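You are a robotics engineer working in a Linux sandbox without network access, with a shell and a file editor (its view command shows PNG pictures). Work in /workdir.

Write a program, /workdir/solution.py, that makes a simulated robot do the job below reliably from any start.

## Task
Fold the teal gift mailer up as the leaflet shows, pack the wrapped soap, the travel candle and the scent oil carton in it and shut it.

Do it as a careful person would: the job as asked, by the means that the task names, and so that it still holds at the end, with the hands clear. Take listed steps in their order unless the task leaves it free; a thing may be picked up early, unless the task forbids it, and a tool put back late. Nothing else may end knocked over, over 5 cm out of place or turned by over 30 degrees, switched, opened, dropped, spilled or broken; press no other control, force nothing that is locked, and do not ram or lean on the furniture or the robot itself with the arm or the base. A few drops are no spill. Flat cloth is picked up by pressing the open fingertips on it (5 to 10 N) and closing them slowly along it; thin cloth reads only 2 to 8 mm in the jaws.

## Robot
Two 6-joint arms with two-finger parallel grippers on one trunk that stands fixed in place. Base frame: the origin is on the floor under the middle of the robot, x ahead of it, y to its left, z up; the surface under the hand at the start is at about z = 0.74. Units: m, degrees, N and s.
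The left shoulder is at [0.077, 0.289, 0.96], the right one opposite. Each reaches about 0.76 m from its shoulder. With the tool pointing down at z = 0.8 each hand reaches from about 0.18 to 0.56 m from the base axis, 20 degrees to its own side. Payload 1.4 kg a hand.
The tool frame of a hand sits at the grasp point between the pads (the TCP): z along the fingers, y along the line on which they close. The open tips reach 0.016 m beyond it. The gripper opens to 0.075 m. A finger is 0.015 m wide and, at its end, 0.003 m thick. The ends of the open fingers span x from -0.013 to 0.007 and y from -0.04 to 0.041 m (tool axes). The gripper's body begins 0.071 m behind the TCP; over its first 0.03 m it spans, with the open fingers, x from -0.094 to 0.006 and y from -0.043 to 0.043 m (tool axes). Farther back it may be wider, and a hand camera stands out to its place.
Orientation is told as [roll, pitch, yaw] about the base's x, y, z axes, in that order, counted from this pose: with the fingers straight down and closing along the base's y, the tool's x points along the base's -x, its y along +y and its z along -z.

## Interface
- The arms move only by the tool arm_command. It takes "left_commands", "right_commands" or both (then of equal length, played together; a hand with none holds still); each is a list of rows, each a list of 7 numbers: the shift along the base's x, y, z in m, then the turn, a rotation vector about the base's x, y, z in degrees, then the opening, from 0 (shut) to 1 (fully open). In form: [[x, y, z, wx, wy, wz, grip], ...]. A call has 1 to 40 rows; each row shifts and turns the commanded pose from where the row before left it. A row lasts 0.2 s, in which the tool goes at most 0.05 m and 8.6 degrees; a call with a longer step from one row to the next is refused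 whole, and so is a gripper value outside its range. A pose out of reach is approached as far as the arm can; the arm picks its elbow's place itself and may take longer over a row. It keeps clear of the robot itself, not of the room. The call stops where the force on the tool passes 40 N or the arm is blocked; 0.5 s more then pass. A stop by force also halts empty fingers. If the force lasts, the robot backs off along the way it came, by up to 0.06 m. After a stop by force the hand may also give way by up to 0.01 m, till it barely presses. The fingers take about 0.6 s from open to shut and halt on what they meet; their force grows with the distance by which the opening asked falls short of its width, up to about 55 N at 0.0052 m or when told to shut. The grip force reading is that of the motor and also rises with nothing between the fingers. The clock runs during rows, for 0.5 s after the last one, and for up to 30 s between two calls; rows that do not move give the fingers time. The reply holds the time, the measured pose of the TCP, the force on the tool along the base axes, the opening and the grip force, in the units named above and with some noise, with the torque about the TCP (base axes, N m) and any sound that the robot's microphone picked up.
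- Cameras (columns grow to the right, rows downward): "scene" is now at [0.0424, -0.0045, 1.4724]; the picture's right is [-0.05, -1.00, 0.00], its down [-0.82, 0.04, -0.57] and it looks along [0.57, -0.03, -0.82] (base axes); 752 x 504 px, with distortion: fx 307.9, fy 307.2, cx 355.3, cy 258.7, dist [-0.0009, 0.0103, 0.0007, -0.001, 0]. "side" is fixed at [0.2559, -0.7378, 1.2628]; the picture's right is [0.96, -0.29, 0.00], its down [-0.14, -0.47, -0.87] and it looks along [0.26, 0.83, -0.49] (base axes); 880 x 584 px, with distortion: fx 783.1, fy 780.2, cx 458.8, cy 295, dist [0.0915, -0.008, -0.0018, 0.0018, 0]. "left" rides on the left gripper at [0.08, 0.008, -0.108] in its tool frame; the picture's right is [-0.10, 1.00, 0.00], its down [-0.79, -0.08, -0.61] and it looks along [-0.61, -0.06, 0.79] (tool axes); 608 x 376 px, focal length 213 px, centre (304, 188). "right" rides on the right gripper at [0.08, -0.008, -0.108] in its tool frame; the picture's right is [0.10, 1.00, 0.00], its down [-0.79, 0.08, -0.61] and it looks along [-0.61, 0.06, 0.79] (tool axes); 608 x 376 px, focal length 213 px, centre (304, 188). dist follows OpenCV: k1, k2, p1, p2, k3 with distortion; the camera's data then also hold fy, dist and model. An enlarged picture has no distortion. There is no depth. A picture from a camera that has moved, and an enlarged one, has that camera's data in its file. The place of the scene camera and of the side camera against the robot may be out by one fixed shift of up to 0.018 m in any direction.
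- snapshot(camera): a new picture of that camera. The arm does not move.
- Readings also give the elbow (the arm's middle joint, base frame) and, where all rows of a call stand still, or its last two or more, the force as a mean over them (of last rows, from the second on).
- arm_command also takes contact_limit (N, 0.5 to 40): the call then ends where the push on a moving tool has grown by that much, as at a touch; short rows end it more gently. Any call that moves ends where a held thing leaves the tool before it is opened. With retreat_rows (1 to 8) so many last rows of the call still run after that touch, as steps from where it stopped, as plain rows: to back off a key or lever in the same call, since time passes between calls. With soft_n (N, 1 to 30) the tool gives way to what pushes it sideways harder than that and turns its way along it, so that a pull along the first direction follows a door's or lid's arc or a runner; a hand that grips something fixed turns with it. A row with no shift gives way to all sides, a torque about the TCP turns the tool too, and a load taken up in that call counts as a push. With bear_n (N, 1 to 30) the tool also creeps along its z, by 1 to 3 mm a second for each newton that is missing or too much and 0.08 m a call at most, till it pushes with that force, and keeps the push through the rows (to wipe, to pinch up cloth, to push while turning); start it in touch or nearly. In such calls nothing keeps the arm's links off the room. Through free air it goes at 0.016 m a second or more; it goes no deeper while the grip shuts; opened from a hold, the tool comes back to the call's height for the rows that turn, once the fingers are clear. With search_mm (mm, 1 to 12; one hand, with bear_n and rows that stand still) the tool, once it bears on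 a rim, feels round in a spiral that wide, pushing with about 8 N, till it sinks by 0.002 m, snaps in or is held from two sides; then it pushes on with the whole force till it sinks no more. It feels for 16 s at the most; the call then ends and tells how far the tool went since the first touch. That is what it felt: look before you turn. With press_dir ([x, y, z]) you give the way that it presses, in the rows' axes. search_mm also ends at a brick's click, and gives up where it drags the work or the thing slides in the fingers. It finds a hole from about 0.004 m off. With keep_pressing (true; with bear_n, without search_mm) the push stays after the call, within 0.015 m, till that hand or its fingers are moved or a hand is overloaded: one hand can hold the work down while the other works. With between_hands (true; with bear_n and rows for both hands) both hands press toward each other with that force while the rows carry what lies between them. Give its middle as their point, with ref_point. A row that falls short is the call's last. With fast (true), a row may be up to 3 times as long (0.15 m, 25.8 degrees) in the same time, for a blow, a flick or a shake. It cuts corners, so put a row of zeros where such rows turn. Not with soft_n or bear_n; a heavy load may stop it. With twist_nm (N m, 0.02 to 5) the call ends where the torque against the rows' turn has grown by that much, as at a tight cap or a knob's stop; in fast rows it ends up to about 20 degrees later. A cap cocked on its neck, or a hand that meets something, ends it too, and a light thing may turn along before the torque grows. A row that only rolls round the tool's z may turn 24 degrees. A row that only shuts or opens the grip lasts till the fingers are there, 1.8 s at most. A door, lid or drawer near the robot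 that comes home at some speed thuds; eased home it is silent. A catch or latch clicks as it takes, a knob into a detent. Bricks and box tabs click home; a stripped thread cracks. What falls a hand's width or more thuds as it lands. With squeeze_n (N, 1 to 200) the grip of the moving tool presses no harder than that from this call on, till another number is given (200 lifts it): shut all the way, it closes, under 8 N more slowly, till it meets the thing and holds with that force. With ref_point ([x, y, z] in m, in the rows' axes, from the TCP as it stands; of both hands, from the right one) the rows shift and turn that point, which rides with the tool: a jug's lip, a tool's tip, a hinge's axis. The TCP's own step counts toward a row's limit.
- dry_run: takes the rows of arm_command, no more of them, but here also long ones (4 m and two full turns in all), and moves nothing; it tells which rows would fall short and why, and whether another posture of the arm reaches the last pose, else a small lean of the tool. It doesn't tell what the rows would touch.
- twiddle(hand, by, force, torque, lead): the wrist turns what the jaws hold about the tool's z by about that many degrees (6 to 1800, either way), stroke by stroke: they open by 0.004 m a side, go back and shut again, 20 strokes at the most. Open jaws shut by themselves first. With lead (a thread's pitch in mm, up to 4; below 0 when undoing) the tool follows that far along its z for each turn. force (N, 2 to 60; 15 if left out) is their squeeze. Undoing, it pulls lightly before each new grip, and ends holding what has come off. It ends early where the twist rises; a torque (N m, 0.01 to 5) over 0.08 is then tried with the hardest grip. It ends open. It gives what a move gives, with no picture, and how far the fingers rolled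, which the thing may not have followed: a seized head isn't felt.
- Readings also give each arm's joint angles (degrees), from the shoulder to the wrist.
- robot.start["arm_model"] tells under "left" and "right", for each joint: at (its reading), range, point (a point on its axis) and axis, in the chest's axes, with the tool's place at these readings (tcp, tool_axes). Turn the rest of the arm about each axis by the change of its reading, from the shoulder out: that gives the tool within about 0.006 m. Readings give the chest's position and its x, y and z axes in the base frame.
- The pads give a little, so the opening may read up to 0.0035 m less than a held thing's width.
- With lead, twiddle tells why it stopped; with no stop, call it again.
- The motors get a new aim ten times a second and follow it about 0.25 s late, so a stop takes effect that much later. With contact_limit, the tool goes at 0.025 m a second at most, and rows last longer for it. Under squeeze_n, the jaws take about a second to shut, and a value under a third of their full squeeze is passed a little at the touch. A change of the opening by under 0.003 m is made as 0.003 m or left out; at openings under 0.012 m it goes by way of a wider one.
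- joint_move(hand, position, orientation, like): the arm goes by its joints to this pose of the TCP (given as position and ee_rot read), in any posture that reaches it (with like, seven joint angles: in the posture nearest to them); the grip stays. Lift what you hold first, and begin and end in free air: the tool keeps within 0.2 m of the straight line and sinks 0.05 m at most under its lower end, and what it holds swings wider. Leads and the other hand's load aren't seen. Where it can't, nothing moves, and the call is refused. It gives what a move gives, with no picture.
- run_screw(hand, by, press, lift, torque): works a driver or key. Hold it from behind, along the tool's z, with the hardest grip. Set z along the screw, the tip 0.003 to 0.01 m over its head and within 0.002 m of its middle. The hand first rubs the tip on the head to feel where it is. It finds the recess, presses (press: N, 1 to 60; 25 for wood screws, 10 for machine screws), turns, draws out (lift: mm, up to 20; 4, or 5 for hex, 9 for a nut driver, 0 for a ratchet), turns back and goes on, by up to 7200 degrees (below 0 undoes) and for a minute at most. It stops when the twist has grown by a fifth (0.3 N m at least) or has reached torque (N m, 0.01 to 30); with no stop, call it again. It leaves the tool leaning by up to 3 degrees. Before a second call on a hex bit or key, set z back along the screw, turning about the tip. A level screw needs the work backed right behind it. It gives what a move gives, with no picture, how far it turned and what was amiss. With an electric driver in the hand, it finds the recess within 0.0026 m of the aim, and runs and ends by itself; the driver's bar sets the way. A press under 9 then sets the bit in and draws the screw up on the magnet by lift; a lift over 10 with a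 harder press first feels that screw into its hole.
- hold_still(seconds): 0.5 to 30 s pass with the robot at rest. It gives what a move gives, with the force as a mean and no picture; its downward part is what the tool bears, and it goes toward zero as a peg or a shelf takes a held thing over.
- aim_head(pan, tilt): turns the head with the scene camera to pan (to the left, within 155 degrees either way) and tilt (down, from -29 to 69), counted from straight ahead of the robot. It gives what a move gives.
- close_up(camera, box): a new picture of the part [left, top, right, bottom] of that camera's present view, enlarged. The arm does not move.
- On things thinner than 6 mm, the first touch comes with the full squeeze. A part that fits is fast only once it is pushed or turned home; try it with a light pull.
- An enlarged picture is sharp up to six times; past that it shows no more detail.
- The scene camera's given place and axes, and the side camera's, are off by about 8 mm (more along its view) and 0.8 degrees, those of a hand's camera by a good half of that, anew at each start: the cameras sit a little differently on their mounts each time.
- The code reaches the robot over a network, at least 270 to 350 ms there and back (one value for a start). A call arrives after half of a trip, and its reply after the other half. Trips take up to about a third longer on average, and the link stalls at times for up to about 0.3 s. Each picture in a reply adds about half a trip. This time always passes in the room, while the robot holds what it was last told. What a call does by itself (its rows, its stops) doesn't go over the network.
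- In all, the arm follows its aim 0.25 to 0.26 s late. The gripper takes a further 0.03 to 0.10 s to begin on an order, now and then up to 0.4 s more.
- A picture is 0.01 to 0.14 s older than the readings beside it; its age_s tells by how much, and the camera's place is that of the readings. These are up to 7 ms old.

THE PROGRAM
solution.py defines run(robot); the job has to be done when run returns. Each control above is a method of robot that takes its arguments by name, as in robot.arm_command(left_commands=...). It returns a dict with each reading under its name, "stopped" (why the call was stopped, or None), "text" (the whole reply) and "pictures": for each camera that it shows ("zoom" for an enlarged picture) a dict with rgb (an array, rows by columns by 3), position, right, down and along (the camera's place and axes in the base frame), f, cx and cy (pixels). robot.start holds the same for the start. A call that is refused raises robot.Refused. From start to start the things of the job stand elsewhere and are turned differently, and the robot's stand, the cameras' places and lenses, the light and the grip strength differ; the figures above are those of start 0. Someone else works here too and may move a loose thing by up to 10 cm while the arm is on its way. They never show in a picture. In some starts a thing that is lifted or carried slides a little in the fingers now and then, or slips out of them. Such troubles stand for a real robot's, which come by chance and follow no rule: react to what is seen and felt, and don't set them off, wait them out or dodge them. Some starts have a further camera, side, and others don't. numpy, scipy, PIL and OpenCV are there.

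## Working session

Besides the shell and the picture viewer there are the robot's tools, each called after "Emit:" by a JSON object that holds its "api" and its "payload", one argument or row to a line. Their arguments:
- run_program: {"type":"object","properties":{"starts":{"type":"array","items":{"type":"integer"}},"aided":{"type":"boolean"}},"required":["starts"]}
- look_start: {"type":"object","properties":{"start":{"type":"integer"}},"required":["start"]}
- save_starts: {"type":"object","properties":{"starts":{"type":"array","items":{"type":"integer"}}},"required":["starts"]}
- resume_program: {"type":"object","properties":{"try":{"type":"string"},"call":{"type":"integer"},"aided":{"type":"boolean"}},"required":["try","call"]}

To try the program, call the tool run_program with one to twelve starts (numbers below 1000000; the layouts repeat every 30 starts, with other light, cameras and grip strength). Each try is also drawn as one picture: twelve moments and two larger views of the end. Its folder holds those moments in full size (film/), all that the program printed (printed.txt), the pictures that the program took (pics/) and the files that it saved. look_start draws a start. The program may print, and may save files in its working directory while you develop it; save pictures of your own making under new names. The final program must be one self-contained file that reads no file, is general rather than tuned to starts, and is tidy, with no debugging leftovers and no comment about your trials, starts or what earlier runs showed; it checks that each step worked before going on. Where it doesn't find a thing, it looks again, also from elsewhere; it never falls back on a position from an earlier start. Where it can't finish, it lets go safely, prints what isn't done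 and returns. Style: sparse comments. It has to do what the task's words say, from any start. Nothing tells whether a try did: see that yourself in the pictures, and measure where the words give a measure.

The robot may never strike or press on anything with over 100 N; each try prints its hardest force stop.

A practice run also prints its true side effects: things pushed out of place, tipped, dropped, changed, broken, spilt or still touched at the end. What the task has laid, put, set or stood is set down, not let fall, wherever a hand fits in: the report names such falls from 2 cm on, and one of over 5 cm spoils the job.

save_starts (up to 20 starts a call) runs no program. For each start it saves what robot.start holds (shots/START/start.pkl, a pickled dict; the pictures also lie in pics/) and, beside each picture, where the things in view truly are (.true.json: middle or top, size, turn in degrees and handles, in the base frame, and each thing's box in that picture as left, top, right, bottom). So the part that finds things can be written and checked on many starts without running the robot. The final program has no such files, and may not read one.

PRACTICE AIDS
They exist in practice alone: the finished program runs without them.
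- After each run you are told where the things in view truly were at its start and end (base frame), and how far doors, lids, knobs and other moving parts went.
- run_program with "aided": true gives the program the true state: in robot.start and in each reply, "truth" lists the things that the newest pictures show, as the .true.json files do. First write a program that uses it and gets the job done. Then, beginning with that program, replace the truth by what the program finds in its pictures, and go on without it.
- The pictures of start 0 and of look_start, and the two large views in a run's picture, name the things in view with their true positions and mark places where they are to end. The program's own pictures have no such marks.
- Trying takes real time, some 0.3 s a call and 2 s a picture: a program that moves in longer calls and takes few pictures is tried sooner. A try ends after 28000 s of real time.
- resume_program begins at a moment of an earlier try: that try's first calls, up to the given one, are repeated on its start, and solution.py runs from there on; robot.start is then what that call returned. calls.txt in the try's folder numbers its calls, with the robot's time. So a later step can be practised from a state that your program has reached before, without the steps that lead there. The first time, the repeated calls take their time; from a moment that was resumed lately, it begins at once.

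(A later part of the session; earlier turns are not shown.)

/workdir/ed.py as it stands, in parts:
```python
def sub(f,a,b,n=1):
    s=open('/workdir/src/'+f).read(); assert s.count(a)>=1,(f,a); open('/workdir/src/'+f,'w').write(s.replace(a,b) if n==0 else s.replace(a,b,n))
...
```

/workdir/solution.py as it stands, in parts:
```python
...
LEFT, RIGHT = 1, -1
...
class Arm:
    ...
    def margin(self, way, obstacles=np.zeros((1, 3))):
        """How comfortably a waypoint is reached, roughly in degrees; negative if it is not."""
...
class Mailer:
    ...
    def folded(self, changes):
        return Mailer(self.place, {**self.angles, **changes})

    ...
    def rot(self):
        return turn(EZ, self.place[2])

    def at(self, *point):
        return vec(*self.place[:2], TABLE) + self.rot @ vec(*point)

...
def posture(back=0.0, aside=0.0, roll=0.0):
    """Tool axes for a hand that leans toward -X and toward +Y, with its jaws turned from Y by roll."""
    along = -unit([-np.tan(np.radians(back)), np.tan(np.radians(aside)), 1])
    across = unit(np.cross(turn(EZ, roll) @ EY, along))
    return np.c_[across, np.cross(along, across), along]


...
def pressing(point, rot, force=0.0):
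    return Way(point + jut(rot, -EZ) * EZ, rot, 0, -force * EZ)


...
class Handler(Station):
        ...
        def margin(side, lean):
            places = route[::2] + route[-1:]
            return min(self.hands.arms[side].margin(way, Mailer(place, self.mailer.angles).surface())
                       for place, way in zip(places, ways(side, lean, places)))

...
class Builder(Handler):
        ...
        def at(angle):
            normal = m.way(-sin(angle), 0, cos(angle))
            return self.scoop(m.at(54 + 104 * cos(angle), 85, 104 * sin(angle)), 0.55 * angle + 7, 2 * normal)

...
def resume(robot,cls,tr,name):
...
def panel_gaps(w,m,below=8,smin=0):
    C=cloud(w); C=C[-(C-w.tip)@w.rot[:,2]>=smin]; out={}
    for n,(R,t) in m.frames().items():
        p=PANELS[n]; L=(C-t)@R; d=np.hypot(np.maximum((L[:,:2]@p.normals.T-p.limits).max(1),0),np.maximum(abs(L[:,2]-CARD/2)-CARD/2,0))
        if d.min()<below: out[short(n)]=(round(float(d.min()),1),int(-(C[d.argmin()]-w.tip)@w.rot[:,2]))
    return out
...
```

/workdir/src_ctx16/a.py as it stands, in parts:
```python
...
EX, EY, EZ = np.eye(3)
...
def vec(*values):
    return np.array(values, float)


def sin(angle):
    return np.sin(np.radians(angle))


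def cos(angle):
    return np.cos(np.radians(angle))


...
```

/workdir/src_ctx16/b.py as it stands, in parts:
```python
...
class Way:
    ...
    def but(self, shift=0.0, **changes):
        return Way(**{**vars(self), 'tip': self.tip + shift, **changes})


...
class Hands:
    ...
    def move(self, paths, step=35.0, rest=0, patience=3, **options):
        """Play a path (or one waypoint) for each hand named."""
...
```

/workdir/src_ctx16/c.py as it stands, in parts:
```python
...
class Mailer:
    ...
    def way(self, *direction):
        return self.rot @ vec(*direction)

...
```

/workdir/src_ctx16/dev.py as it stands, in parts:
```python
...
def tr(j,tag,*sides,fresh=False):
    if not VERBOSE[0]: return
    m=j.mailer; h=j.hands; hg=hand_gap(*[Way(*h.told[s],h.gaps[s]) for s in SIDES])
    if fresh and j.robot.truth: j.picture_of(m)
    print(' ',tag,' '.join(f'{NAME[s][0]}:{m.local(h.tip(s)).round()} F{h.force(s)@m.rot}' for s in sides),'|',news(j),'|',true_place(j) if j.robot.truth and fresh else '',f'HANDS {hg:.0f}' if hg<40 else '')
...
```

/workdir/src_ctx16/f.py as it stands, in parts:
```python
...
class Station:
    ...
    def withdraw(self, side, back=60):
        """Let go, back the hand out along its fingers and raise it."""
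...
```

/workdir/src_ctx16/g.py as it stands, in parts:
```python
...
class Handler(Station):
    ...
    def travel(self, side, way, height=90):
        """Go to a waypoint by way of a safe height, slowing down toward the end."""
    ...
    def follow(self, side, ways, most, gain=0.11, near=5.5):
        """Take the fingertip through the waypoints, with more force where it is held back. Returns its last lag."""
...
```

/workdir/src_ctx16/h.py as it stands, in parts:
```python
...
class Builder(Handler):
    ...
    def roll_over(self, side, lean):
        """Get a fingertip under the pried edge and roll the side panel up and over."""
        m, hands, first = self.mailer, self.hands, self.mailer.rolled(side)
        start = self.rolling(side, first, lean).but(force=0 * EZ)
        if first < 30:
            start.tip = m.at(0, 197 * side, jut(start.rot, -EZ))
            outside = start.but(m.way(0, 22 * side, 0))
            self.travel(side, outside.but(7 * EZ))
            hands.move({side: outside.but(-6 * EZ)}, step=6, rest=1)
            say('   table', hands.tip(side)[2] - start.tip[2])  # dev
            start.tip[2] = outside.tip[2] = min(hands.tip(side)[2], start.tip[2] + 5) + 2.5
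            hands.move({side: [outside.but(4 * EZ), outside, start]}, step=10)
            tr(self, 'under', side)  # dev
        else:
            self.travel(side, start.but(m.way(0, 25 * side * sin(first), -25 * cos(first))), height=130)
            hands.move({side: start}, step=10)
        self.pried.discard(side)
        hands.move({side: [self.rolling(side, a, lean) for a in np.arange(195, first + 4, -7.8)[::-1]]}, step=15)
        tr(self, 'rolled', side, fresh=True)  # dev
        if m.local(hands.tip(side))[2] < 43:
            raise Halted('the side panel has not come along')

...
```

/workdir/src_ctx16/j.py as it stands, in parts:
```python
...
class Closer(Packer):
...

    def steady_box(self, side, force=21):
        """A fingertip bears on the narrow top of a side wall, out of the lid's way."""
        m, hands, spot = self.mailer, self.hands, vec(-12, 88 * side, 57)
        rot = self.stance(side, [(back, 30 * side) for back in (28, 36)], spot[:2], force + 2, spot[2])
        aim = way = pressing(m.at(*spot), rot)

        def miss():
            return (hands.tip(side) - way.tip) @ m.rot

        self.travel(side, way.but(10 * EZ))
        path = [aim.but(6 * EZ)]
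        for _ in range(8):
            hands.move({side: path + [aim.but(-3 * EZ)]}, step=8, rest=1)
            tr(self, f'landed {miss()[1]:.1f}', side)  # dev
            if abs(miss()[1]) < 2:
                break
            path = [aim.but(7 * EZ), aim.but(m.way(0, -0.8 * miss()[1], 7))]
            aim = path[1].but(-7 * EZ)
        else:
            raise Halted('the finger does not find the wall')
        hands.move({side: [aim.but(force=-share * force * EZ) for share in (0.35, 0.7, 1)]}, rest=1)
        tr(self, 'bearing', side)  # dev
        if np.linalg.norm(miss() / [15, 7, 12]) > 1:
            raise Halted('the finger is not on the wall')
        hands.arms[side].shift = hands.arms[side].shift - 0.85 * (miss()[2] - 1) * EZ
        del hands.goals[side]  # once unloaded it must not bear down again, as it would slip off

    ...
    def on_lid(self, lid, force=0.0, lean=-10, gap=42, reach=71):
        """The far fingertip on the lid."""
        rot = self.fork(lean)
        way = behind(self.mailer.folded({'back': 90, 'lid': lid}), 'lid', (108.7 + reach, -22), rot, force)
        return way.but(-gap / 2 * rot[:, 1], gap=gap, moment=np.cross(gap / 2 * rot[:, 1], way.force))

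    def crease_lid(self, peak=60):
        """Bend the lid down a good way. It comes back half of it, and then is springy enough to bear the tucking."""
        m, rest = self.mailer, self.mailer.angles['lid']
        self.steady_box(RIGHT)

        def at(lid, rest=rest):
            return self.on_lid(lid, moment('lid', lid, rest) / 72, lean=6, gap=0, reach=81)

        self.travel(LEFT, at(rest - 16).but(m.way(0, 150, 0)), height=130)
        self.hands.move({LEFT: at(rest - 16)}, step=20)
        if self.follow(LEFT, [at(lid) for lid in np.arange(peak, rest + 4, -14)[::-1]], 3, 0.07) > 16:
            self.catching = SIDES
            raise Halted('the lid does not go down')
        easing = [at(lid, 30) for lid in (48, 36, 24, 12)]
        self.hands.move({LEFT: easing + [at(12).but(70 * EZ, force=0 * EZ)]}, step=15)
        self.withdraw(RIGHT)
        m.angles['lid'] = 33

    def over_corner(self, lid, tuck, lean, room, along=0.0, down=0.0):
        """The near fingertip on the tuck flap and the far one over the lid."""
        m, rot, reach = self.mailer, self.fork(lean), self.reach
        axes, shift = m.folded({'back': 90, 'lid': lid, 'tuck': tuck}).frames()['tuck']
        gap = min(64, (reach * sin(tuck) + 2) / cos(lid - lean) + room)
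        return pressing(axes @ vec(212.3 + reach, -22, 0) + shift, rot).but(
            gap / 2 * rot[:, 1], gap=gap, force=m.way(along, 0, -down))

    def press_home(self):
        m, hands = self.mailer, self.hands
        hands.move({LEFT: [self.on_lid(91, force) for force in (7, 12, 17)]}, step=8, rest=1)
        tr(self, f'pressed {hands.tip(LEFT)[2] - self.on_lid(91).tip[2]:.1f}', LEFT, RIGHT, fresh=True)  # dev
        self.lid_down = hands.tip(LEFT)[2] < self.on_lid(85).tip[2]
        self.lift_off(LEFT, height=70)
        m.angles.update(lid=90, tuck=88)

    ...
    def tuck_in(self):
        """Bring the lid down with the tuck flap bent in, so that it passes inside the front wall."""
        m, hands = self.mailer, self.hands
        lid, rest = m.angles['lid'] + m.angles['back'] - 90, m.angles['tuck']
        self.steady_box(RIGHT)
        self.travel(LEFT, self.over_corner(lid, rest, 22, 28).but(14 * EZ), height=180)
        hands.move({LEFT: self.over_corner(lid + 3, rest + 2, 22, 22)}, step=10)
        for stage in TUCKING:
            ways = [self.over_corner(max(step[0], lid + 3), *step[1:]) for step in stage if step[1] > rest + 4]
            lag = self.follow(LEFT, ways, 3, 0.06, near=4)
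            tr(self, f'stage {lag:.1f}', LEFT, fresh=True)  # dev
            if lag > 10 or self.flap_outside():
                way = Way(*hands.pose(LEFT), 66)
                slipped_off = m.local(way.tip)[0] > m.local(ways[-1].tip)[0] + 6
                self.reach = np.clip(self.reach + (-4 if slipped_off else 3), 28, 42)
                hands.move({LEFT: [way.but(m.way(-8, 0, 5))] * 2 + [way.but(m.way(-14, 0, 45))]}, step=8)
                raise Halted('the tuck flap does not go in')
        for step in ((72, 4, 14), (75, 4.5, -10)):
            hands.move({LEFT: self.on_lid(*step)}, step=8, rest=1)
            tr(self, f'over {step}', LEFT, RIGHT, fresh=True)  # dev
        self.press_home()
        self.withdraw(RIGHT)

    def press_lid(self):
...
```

View /workdir/pics/m1.png

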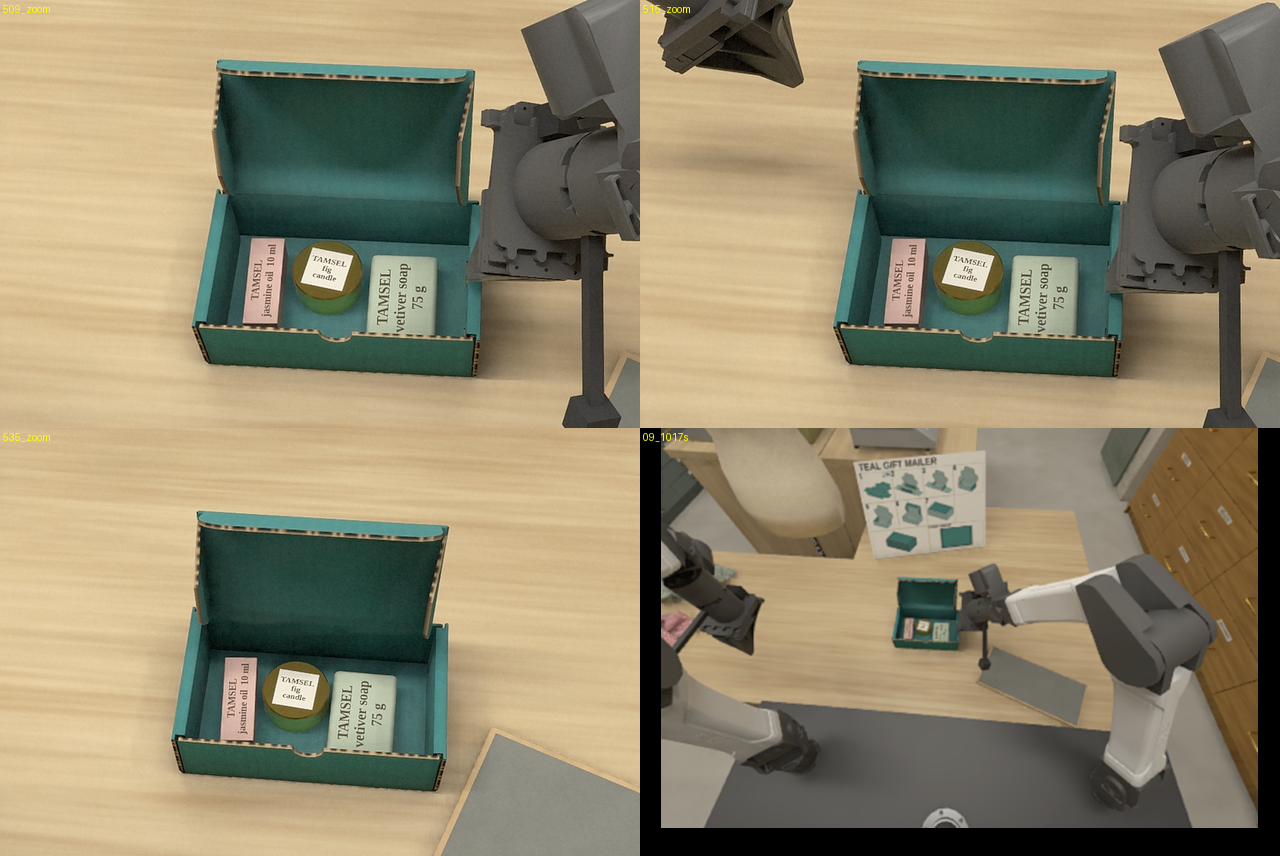

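```bash
cd /workdir && cat off.py | head -40 && cat > th.py <<'E'
from off import *
import solution as S
from solution import *
class R: pass
def load(run,name):
    r=R(); r.start={'truth':[]}; r.Refused=Exception
    return resume(r,Job,run,name)
for run in ('098_start166','098_start156','098_start158','098_start164'):
    j=load(run,'crease_lid1'); m=j.mailer; print(run,m.place)
    for side in (RIGHT,LEFT):
      for back,aside,roll in ((28,30,0),(36,30,0),(28,30,15),(28,34,15),(28,30,25),(28,36,0),(22,32,15)):
        w=pressing(m.at(-12,88*side,57),m.rot@posture(back,aside*side,roll*side),23)
        g={}
        for lid in range(-10,81,5):
            for k,v in panel_gaps(w,m.folded({'lid':lid,'tuck':66 if lid<45 else 110,('wing',side):92}),30,smin=40).items():
                if k in('lid','tuck','Rwi','Lwi') and v[0]<g.get(k,(99,))[0]: g[k]=(*v,lid)
        print('  ',side,back,aside,roll,round(j.hands.arms[side].margin(w),1),g if run.endswith('166') and side==RIGHT else '')
E
python3 th.py </dev/null 2>&1 | tail -64
```

```text
import glob
for f in sorted(glob.glob('/workdir/src/?.py'))+['/workdir/src/dev.py']: exec(open(f).read())
class R0: pass
def job(place=(403,180,7),start=0,cls=None):
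    r=R0(); r.start=pickle.load(open(f'/workdir/shots/{start}/start.pkl','rb')); r.truth={}
    j=(cls or Job)(r); j.mailer=Mailer(place); return j
def low(w): return round(cloud(w)[-(cloud(w)-w.tip)@w.rot[:,2]>20][:,2].min()-TABLE)
PL=((406,188,8),(430,240,5),(400,280,5),(400,90,5))
def depth(w,m,name,sign=1):
    R,t=m.frames()[name]; p=PANELS[name]; L=(cloud(w)-t)@R; ins=(L[:,:2]@p.normals.T-p.limits).max(1)<0
    z=L[ins,2] if sign>0 else CARD-L[ins,2]
    z=z[z<40]
    return round(float(z.max())) if len(z) else -99
def review(j,side,fn,angles,state,name,places=PL,below=6):
    """fn(m,angle)->(mailer, Way)"""
    for a in angles:
        mg=[]
        for p in places:
            j.mailer=Mailer(p).folded(state); mm,w=fn(j.mailer,a); mg.append(round(j.hands.arms[side].margin(w)))
        g=panel_gaps(w,mm,below,12); g.pop(short(name),None)
        print(f'   {a}: {mg} low {low(w)} in {depth(w,mm,name)}',g)
def search(j,sides,fn,angles,state,backs,asides,rolls,places=PL,top=4,ignore=()):
    """fn(m,side,angle,rot)->(mailer,name,Way)"""
    for a in angles:
        res=[]
        for b in backs:
            for s in asides:
                for r in rolls:
                    side=sides[0]; m=Mailer(places[0]).folded(state); mm,name,w=fn(m,side,a,m.rot@posture(b,side*s,side*r))
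                    g=panel_gaps(w,mm,20,14); [g.pop(short(n),None) for n in (name,*ignore)]
                    cl=min([v[0] for v in g.values()]+[20,low(w)]); d=depth(w,mm,name)
                    if cl<1 or d>14: continue
                    mg=99
                    for side in sides:
                        for p in places:
                            if mg<0: break
                            m=Mailer(p).folded(state); w=fn(m,side,a,m.rot@posture(b,side*s,side*r))[2]; mg=min(mg,j.hands.arms[side].margin(w))
                    res.append((round(min(mg/1.5,cl,16-d)),(b,s,r),round(mg),round(cl),d))
        res.sort(key=lambda t:-t[0]); print(a,res[:top])
098_start166 [439.3 101.3   2.6]
   -1 28 30 0 13.9 {'tuck': (11.4, 81, 15), 'Rwi': (11.9, 40, 55), 'lid': (11.9, 40, 55)}
   -1 36 30 0 3.2 {'Rwi': (10.5, 40, 45), 'tuck': (14.1, 81, 20), 'lid': (10.4, 40, 45)}
   -1 28 30 15 13.8 {'Rwi': (11.7, 40, 65), 'lid': (11.0, 45, 65), 'tuck': (16.0, 45, 65)}
   -1 28 34 15 14.5 {'Rwi': (12.9, 40, 70), 'lid': (12.8, 40, 70), 'tuck': (18.2, 40, 55)}
   -1 28 30 25 16.0 {'Rwi': (9.8, 40, 65), 'tuck': (14.8, 40, 55), 'lid': (9.6, 40, 70)}
   -1 28 36 0 14.6 {'tuck': (20.1, 80, 15), 'Rwi': (16.0, 40, 50), 'lid': (15.9, 40, 60)}
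   -1 22 32 15 23.8 {'Rwi': (13.4, 45, 65), 'lid': (13.1, 45, 65), 'tuck': (17.7, 80, 35)}
   1 28 30 0 15.2 
   1 36 30 0 1.1 
   1 28 30 15 17.5 
   1 28 34 15 19.8 
   1 28 30 25 21.3 
   1 28 36 0 18.3 
   1 22 32 15 29.5 
098_start156 [437.2 196.5   3.6]
   -1 28 30 0 16.7 
   -1 36 30 0 7.3 
   -1 28 30 15 13.4 
   -1 28 34 15 13.7 
   -1 28 30 25 13.3 
   -1 28 36 0 17.0 
   -1 22 32 15 22.1 
   1 28 30 0 14.6 
   1 36 30 0 0.1 
   1 28 30 15 18.3 
   1 28 34 15 20.9 
   1 28 30 25 22.9 
   1 28 36 0 18.5 
   1 22 32 15 30.3 
098_start158 [426.7  50.1  -0.7]
   -1 28 30 0 10.7 
   -1 36 30 0 -0.3 
   -1 28 30 15 9.5 
   -1 28 34 15 10.4 
   -1 28 30 25 10.9 
   -1 28 36 0 11.6 
   -1 22 32 15 19.7 
   1 28 30 0 12.5 
   1 36 30 0 -1.1 
   1 28 30 15 13.7 
   1 28 34 15 15.6 
   1 28 30 25 16.7 
   1 28 36 0 15.0 
   1 22 32 15 25.5 
098_start164 [448.5 130.4   1.1]
   -1 28 30 0 14.7 
   -1 36 30 0 4.2 
   -1 28 30 15 14.4 
   -1 28 34 15 15.0 
   -1 28 30 25 16.5 
   -1 28 36 0 15.1 
   -1 22 32 15 24.2 
   1 28 30 0 12.9 
   1 36 30 0 -1.4 
   1 28 30 15 15.0 
   1 28 34 15 17.6 
   1 28 30 25 18.6 
   1 28 36 0 16.5 
   1 22 32 15 27.0 
```

```bash
cd /workdir && python3 - <<'E'
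from ed import *
sub('j.py','''    def steady_box(self, side, force=21):''','''    def steady_box(self, side, out=88.0, force=21):''')
sub('j.py',"vec(-12, 88 * side, 57)","vec(-12, out * side, 57)")
sub('j.py',"[(back, 30 * side) for back in (28, 36)]","[(back, 35 * side) for back in (28, 22)]")
sub('j.py','''        self.steady_box(RIGHT)
        self.travel(LEFT, self.over_corner(''','''        self.steady_box(RIGHT, 89.5)
        self.travel(LEFT, self.over_corner(''')
sub('j.py','''        for step in ((72, 4, 14), (75, 4.5, -10)):
            hands.move({LEFT: self.on_lid(*step)}, step=8, rest=1)
            tr(self, f'over {step}', LEFT, RIGHT, fresh=True)  # dev
        self.press_home()
        self.withdraw(RIGHT)
''','''        hands.move({LEFT: self.on_lid(71, 3.5, 14)}, step=8, rest=1)
        tr(self, 'over', LEFT, RIGHT, fresh=True)  # dev
        self.withdraw(RIGHT)  # its fingertip would bend the wing in
        hands.move({LEFT: self.on_lid(75, 4.5)}, step=8, rest=1)
        tr(self, 'over', LEFT, fresh=True)  # dev
        self.press_home()
''')
sub('h.py',"        if first < 30:\n","        if first < 45:\n")
sub('h.py','''            hands.move({side: [outside.but(4 * EZ), outside, start]}, step=10)
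''','''            hands.move({side: [outside.but(4 * EZ), outside]}, step=10)
            self.follow(side, [start], 2.5, 0.15, near=7.5)
''')
sub('h.py',"start.but(m.way(0, 25 * side * sin(first), -25 * cos(first))), height=130)","start.but(m.way(0, 45 * side, 0)), height=130)")
E
grep -h "under [lr]:" runs/098*/printed.txt | grep -v " r:.*r:" | awk '{print $2,$3,$4,$5,$6,$7,$8,$9}' | cut -c1-60 | head -40; grep -n "def rolling" -A16 src/h.py | head -20
```

```text
l:[152. 69. 55.] F[ 0.9 -0.5 -0. ]
r:[ -1. -204. -0.] F[ 0.4 2.2 -1.3]
l:[ 2. 204. 4.] F[ 0.2 -1.9 -1.4]
l:[151. 71. 56.] F[ 0.8 -1.2 -0.4] r:[-85.
r:[ 2. -208. 9.] F[ 0.3 3.1 -1.7]
l:[ 0. 204. 3.] F[ 0.3 -2.1 -1.2]
l:[154. 69. 59.] F[ 0.4 -0.3 -0.2] r:[-87.
r:[ -0. -203. 1.] F[ 0.4 1.4 -0.9]
l:[ -0. 204. 3.] F[ 0.4 -2.3 -1.7]
l:[151. 70. 53.] F[ 1.4 -0.7 0.1] r:[-83.
r:[ -1. -203. 2.] F[ 0.4 1.3 -0.7]
l:[ -1. 205. 6.] F[ 0.3 -2.2 -1.2]
l:[153. 68. 59.] F[ 0.3 -0. -0.2] r:[-87.
r:[ -1. -203. 2.] F[ 0.8 2.1 -1.7]
l:[ 2. 206. 3.] F[ 0.6 -2.7 -2.
l:[150. 69. 55.] F[ 0.6 -0.4 0.1] r:[-85.
r:[ 0. -204. 2.] F[ 0.7 1.7 -0.9]
l:[ -2. 206. 4.] F[ 0.2 -3. -1.9]
l:[153. 68. 57.] F[-0.3 0.2 -0. ] r:[-88.
r:[ -4. -205. 4.] F[ 0.6 2.5 -1.6]
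l:[ -0. 204. 5.] F[ 0.5 -2. -1.2]
l:[155. 70. 59.] F[ 0.3 -0.6 -0.1] r:[-86.
r:[ -0. -206. 1.] F[ 1.1 3.3 -2.2]
l:[ -1. 204. 3.] F[ 0.6 -2.3 -1.8]
l:[152. 69. 58.] F[ 0.2 -0.3 -0.5] r:[-84.
r:[ -1. -203. 0.] F[ 0.2 1.3 -1.1]
l:[ -1. 202. 4.] F[ 0.3 -1.7 -1.1]
l:[154. 69. 58.] F[-0. -0. -0.1] r:[-85. -28.
r:[ -2. -205. 1.] F[ 0.8 3. -1.9]
l:[ -0. 205. 4.] F[-0.1 -2.1 -1.3] |
l:[151. 68. 54.] F[ 1.4 -0.3 0.8] r:[-88.
r:[ 1. -207. 6.] F[ 0.1 2.6 -1.6]
r:[ -1. -198. 6.] F[-0.4 -0.5 0.4] |
l:[ 1. 203. 3.] F[ 0.4 -1.7 -1.3]
l:[152. 67. 55.] F[-0.1 0.5 -0.1] r:[-85. -26.
r:[ -1. -205. 6.] F[ 0.7 2.3 -1.3]
l:[ 1. 206. 4.] F[ 0.1 -2.6 -1.7]
168:    def rolling(self, side, angle, lean):
169-        """The finger that rolls a side wall over. The angle is that of the inner wall against the table."""
170-        m = self.mailer
171-        outer, top, inner = ((name, side) for name in ('outer', 'top', 'inner'))
172-        first = m.angles[top] + m.angles[inner]
173-        wall = np.clip(angle - first - np.interp(angle - first, (0, 30), (0, 15)), m.angles[outer], 90)
174-        strip = np.clip(angle - wall - m.angles[inner] - 10, m.angles[top], 80)
175-        shape = m.folded({outer: wall, top: strip, inner: angle - wall - strip})
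176-        reach = np.interp(angle, (min(first, 30), 55), (38, 17))
177-        rot = m.rot @ posture(np.interp(angle, (55, 110), (15, lean)),
178-                              side * np.interp(angle, (55, 110, 170), (45, 25, 0)))
179-        way = behind(shape, inner, (0, (155.1 + reach) * side), rot)
180-        push = np.interp(angle, (115, 130), (1.4, 4.6))
181-        gap = np.interp(angle, (115, 150), (0, 1)) * max(0, 110 - side * m.local(way.tip)[1])
182-        return way.but(side * gap / 2 * rot[:, 1], gap=gap,
183-                       force=push * m.way(0, -side * sin(min(angle, 180)), cos(min(angle, 180))))
184-
```

```bash
cd /workdir && sed -i 's/2.5, 0.15, near=7.5)/2.5, 0.15, near=7)/' src/h.py && sh mk.sh </dev/null
```

```text
built
```

Emit:
{"api": "run_program", "payload": {
  "starts": [180,181,183,187,189,190,191,193,195,198,199,200],
  "aided": true
}}

```text
start 180: the program ran to its end; ended at 981 s after 464 calls; force stops 0; side effects: none; picture: runs/099_start180/film.png
truly, at the start (base frame, m): teal gift mailer middle [0.413, 0.13, 0.741], turned -81.0 degrees; wrapped soap middle [0.474, -0.154, 0.759], turned 101.0 degrees; teal gift mailer inside top [0.417, 0.131, 0.743], turned -81.0 degrees; travel candle middle [0.385, -0.163, 0.761], turned 98.0 degrees; scent oil carton middle [0.302, -0.182, 0.761], turned 93.0 degrees; teal gift mailer front wall middle [0.332, 0.117, 0.741], turned to 0.0 degrees (shut 90.0, open 0.0); teal gift mailer left front ear middle [0.316, 0.23, 0.741], turned to -0.0 degrees (shut 90.0, open 0.0); teal gift mailer left outer wall middle [0.394, 0.249, 0.741], turned to -0.0 degrees (shut 90.0, open 0.0); teal gift mailer right front ear middle [0.351, 0.005, 0.741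], turned to -0.0 degrees (shut 90.0, open 0.0); teal gift mailer left wall top middle [0.389, 0.28, 0.741], turned to 0.0 degrees (shut 90.0, open 0.0); teal gift mailer left inner wall middle [0.385, 0.31, 0.741], turned to 0.0 degrees (shut 90.0, open 0.0); teal gift mailer back wall middle [0.493, 0.143, 0.741], turned to -0.0 degrees (shut 90.0, open 0.0); teal gift mailer right outer wall middle [0.431, 0.01, 0.741], turned to -0.0 degrees (shut 90.0, open 0.0); teal gift mailer left back ear middle [0.474, 0.254, 0.741], turned to 0.0 degrees (shut 90.0, open 0.0); teal gift mailer right wall top middle [0.436, -0.02, 0.741], turned to 0.0 degrees (shut 90.0, open 0.0); teal gift mailer right back ear middle [0.509, 0.03, 0.741], turned to 0.0 degrees (shut 90.0, open 0.0)
truly, at the end (base frame, m): teal gift mailer middle [0.426, 0.09, 0.741], turned -89.0 degrees; wrapped soap middle [0.427, 0.044, 0.753], turned 4.0 degrees; teal gift mailer inside top [0.43, 0.09, 0.743], turned -89.0 degrees; travel candle middle [0.441, 0.102, 0.755], turned 80.0 degrees; scent oil carton middle [0.428, 0.144, 0.755], turned 4.0 degrees; gift goods board middle [0.385, -0.167, 0.744], turned 98.0 degrees; teal gift mailer left front ear middle [0.393, 0.179, 0.768], turned to 89.5 degrees (shut 90.0, open 0.0); teal gift mailer left wall top middle [0.424, 0.18, 0.796], turned to 91.8 degrees (shut 90.0, open 0.0); teal gift mailer left outer wall middle [0.424, 0.183, 0.769], turned to 89.5 degrees (shut 90.0, open 0.0); teal gift mailer left inner wall middle [0.424, 0.176, 0.769], turned to 87.5 degrees (shut 90.0, open 0.0); teal gift mailer left lid wing middle [0.425, 0.171, 0.774], turned to 92.7 degrees (shut 90.0, open 0.0); teal gift mailer left back ear middle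 [0.454, 0.18, 0.767], turned to 89.5 degrees (shut 90.0, open 0.0); teal gift mailer front wall middle [0.372, 0.088, 0.769], turned to 89.2 degrees (shut 90.0, open 0.0); teal gift mailer tuck flap middle [0.375, 0.088, 0.768], turned to 88.2 degrees (shut 90.0, open 0.0); teal gift mailer lid middle [0.426, 0.09, 0.794], turned to 91.3 degrees (shut 90.0, open 0.0)
truly, parts that move: teal gift mailer front wall turns from 90 (shut) to 0 (open) degrees: 0 at the start, 0 to 149.6 on the way, 89.2 at the end; teal gift mailer left front ear turns from 90 (shut) to 0 (open) degrees: -0 at the start, -37.4 to 152.6 on the way, 89.5 at the end; teal gift mailer left outer wall turns from 90 (shut) to 0 (open) degrees: -0 at the start, -0.4 to 90.5 on the way, 89.5 at the end; teal gift mailer right front ear turns from 90 (shut) to 0 (open) degrees: -0 at the start, -37.4 to 164.8 on the way, 89.5 at the end; teal gift mailer left wall top turns from 90 (shut) to 0 (open) degrees: 0 at the start, 0 to 98.3 on the way, 91.8 at the end; teal gift mailer left inner wall turns from 90 (shut) to 0 (open) degrees: 0 at the start, 0 to 109.7 on the way, 87.5 at the end; teal gift mailer back wall turns from 90 (shut) to 0 (open) degrees: -0 at the start, -0.1 to 149.3 on the way, 91.2 at the end; teal gift mailer right outer wall turns from 90 (shut) to 0 (open) degrees: -0 at the start, -0.1 to 90.7 on the way, 89.5 at the end
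ded -2.2 l:[-10.  86.  63.] F[ 1.  -0.9 -2.8] |  |  
  landed -1.0 l:[-11.  87.  63.] F[ 1.4 -1.  -3.3] |  |  
  bearing l:[-12.  85.  60.] F[ -1.3   2.2 -18.6] | Lto=94 Lin=86 |  
  astride 2.2 r:[ 59. -26. 171.] F[-0.5 -0.5 -0.2] l:[-12.  85.  61.] F[ -1.4   2.4 -18.3] |  | [428.  92.   2.] 
  tuck 2.5 r:[116. -30. 141.] F[ 5.9  3.4 -2.7] | back=85 lid=-35 tuck=121 | [428.  92.   2.] 
  eased r:[ 77. -26. 166.] F[ 0.5  0.6 -1.1] | back=89 lid=-16 tuck=66 | [428.  92.   2.] 
  look 338 [441.8  89.1   2.1] 0.80/328 lid=-14 tuck=65 | off [13.8 -2.9  0.1] Lto 80!=93 Lin 100!=86
== fold_wing-1 call 338 t=761
  peak r:[ 74. -49. 106.] F[ 3.4  2.8 -2.7] l:[-13.  90.  38.] F[ -0.6   0.3 -13. ] | lid=-26 Lto=93 Rwi=172 | [429.  94.   2.] 
  look 372 [442.2  90.4   2.4] 0.78/334 Rwi=93 | off [13.2 -3.6  0.4] Lto 80!=92 Lin 100!=87
== fold_wing1 call 372 t=819
  peak l:[ 76.  51. 105.] F[ 3.5 -2.4 -2.4] r:[-19. -90.  40.] F[ -0.7  -0.4 -13.9] | lid=-27 Lto=92 Lin=87 Lwi=172 Rto=83 Rwi=94 | [428.  93.   2.] 
  look 396 [441.1  89.3   2.8] 0.75/322 Lwi=92 | off [13.1 -2.7 -0.2] Lto 80!=92 Lin 100!=87
== crease_lid1 call 396 t=866
  landed -1.1 r:[-11. -89.  64.] F[ 1.2  2.1 -3.2] | lid=-16 Lwi=93 |  
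  bearing r:[-11. -89.  65.] F[  0.    0.8 -23.3] |  |  
  look 420 [439.5  86.2   1.5] 0.57/180 lid=36 tuck=-1 | off [13.5 -2.8  0.5] tuck -1!=66 Lto 80!=92 Lin 100!=87
  lid 36.3 68.5
== tuck_in1 call 424 t=919
  landed -1.1 r:[-11. -91.  61.] F[ 0.6  1.3 -1.9] | back=91 lid=35 |  
  bearing r:[-11. -91.  62.] F[ -0.5   0.  -22.1] |  |  
  stage 4.5 l:[-26. -21.  98.] F[ 3.8  0.2 -1.2] | back=90 lid=60 tuck=113 | [426.  89.   1.] 
   hidden 0.0
  stage 3.9 l:[-29. -21.  80.] F[ 4.1 -0.1 -1.1] | lid=70 tuck=115 | [426.  89.   1.] 
   hidden 0.0
  stage 1.9 l:[-29. -21.  72.] F[ 4.2 -1.7 -4.7] | tuck=109 | [426.  89.   1.] 
   hidden 0.0
  over l:[-40. -20.  72.] F[-1.7  1.1 -1. ] r:[-11. -91.  61.] F[ -0.4   0.2 -22.1] | lid=79 tuck=98 | [426.  89.   1.] 
  over l:[-40. -19.  75.] F[-1.5  1.4 -1.1] | back=91 lid=84 tuck=95 | [426.  90.   1.] 
  pressed 1.2 l:[-40. -20.  65.] F[ -1.   -0.5 -17.9] r:[ -32. -124.  103.] F[-1.5 -1.4  1.9] | lid=91 tuck=88 | [426.  90.   1.] 
  look 460 [439.1  86.3   1.5] 0.56/168 lid=90 tuck=88 | off [13.1 -3.7  0.5] Lto 80!=92 Lin 100!=88
  lid 87.8 88
The mailer is folded, packed and shut.
== end call 464 t=981
END front=89 back=91 lid=91 tuck=88 Lfrea=90 Lbaea=90 Lou=90 Lto=92 Lin=88 Lwi=93 Rfrea=90 Rbaea=90 Rou=90 Rto=84 Rin=96 Rwi=94

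start 181: the program ran to its end; ended at 1049 s after 496 calls; force stops 0; side effects: none; picture: runs/099_start181/film.png
truly, at the start (base frame, m): teal gift mailer middle [0.485, 0.069, 0.741], turned -86.0 degrees; wrapped soap middle [0.397, -0.226, 0.759], turned -85.0 degrees; teal gift mailer inside top [0.489, 0.069, 0.743], turned -86.0 degrees; travel candle middle [0.487, -0.227, 0.761], turned -88.0 degrees; scent oil carton middle [0.572, -0.217, 0.761], turned -93.0 degrees; teal gift mailer front wall middle [0.404, 0.062, 0.741], turned to 0.0 degrees (shut 90.0, open 0.0); teal gift mailer right front ear middle [0.414, -0.051, 0.741], turned to -0.0 degrees (shut 90.0, open 0.0); teal gift mailer left front ear middle [0.396, 0.176, 0.741], turned to -0.0 degrees (shut 90.0, open 0.0); teal gift mailer right outer wall middle [0.494, -0.052, 0.741], turned to -0.0 degrees (shut 90.0, open 0.0); teal gift mailer left outer wall middle [0.475, 0.189, 0.741], turned to -0.0 degrees (shut 90.0, open 0.0); teal gift mailer right wall top middle [0.496, -0.083, 0.741], turned to 0.0 degrees (shut 90.0, open 0.0); teal gift mailer left wall top middle [0.473, 0.22, 0.741], turned to 0.0 degrees (shut 90.0, open 0.0); teal gift mailer right inner wall middle [0.499, -0.113, 0.741], turned to 0.0 degrees (shut 90.0, open 0.0); teal gift mailer left inner wall middle [0.471, 0.25, 0.741], turned to 0.0 degrees (shut 90.0, open 0.0); teal gift mailer back wall middle [0.566, 0.075, 0.741], turned to -0.0 degrees (shut 90.0, open 0.0); teal gift mailer right back ear middle [0.573, -0.038, 0.741], turned to 0.0 degrees (shut 90.0, open 0.0)
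truly, at the end (base frame, m): teal gift mailer middle [0.413, 0.08, 0.741], turned -87.0 degrees; wrapped soap middle [0.419, 0.035, 0.753], turned 4.0 degrees; teal gift mailer inside top [0.417, 0.08, 0.743], turned -87.0 degrees; travel candle middle [0.428, 0.093, 0.755], turned -94.0 degrees; scent oil carton middle [0.409, 0.133, 0.755], turned -173.0 degrees; teal gift mailer left front ear middle [0.378, 0.168, 0.768], turned to 89.5 degrees (shut 90.0, open 0.0); gift goods board middle [0.487, -0.223, 0.744], turned -88.0 degrees; teal gift mailer left wall top middle [0.408, 0.17, 0.796], turned to 92.4 degrees (shut 90.0, open 0.0); teal gift mailer left outer wall middle [0.408, 0.173, 0.769], turned to 89.5 degrees (shut 90.0, open 0.0); teal gift mailer left inner wall middle [0.408, 0.166, 0.769], turned to 86.9 degrees (shut 90.0, open 0.0); teal gift mailer left lid wing middle [0.409, 0.16, 0.774], turned to 95.7 degrees (shut 90.0, open 0.0); teal gift mailer left back ear middle [0.438, 0.171, 0.767], turned to 89.5 degrees (shut 90.0, open 0.0); teal gift mailer front wall middle [0.359, 0.077, 0.769], turned to 89.1 degrees (shut 90.0, open 0.0); teal gift mailer tuck flap middle [0.362, 0.077, 0.768], turned to 88.3 degrees (shut 90.0, open 0.0); teal gift mailer lid middle [0.413, 0.08, 0.794], turned to 91.2 degrees (shut 90.0, open 0.0)
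truly, parts that move: teal gift mailer front wall turns from 90 (shut) to 0 (open) degrees: 0 at the start, 0 to 148.6 on the way, 89.1 at the end; teal gift mailer right front ear turns from 90 (shut) to 0 (open) degrees: -0 at the start, -33.3 to 163 on the way, 89.5 at the end; teal gift mailer left front ear turns from 90 (shut) to 0 (open) degrees: -0 at the start, -33.3 to 152.4 on the way, 89.5 at the end; teal gift mailer right outer wall turns from 90 (shut) to 0 (open) degrees: -0 at the start, -0.1 to 90.5 on the way, 89.5 at the end; teal gift mailer left outer wall turns from 90 (shut) to 0 (open) degrees: -0 at the start, -0.4 to 90.5 on the way, 89.5 at the end; teal gift mailer right wall top turns from 90 (shut) to 0 (open) degrees: 0 at the start, 0 to 95 on the way, 89.5 at the end; teal gift mailer left wall top turns from 90 (shut) to 0 (open) degrees: 0 at the start, -0.1 to 98.2 on the way, 92.4 at the end; teal gift mailer right inner wall turns from 90 (shut) to 0 (open) degrees: 0 at the start, 0 to 110.3 on the way, 89.8 at the end
4   0.8 -20.8] | Lto=94 Lin=86 |  
  astride 2.4 r:[ 60. -25. 174.] F[-0.  -0.2 -0.3] l:[-12.  88.  61.] F[ -0.5   0.8 -20.9] |  | [410.  81.   2.] 
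  tuck 2.4 r:[117. -26. 140.] F[ 1.4 -0.4 -1.9] | back=85 lid=-35 tuck=123 | [410.  81.   2.] 
  eased r:[ 79. -25. 166.] F[-1.6 -1.1  0.2] | back=89 lid=-16 tuck=67 | [410.  81.   2.] 
  look 362 [429.6  78.6   2.2] 0.81/330 lid=-15 tuck=66 | off [19.6 -2.4  0.2] Lto 80!=93 Lin 100!=86
== fold_wing-1 call 362 t=821
  peak r:[ 75. -51. 103.] F[ 1.2  0.3 -0.1] l:[-10.  90.  40.] F[ -0.7   0.  -13.5] | lid=-26 Rwi=172 | [410.  81.   2.] 
  look 392 [429.3  78.    2.2] 0.75/307 Rwi=93 | off [19.3 -3.   0.2] Lto 80!=92 Lin 100!=87
== fold_wing1 call 392 t=874
  peak l:[ 75.  50. 105.] F[ 2.4 -2.  -1.1] r:[-18. -89.  40.] F[ -0.3  -0.2 -14.3] | Lto=92 Lwi=172 Rwi=94 | [410.  80.   2.] 
  look 425 [428.8  76.9   2.3] 0.72/311 Lwi=95 | off [18.8 -3.1  0.3] Lto 80!=92 Lin 100!=87
== crease_lid1 call 425 t=931
  landed 1.6 r:[-11. -86.  64.] F[ 1.1  1.5 -2.8] | lid=-16 Lwi=96 |  
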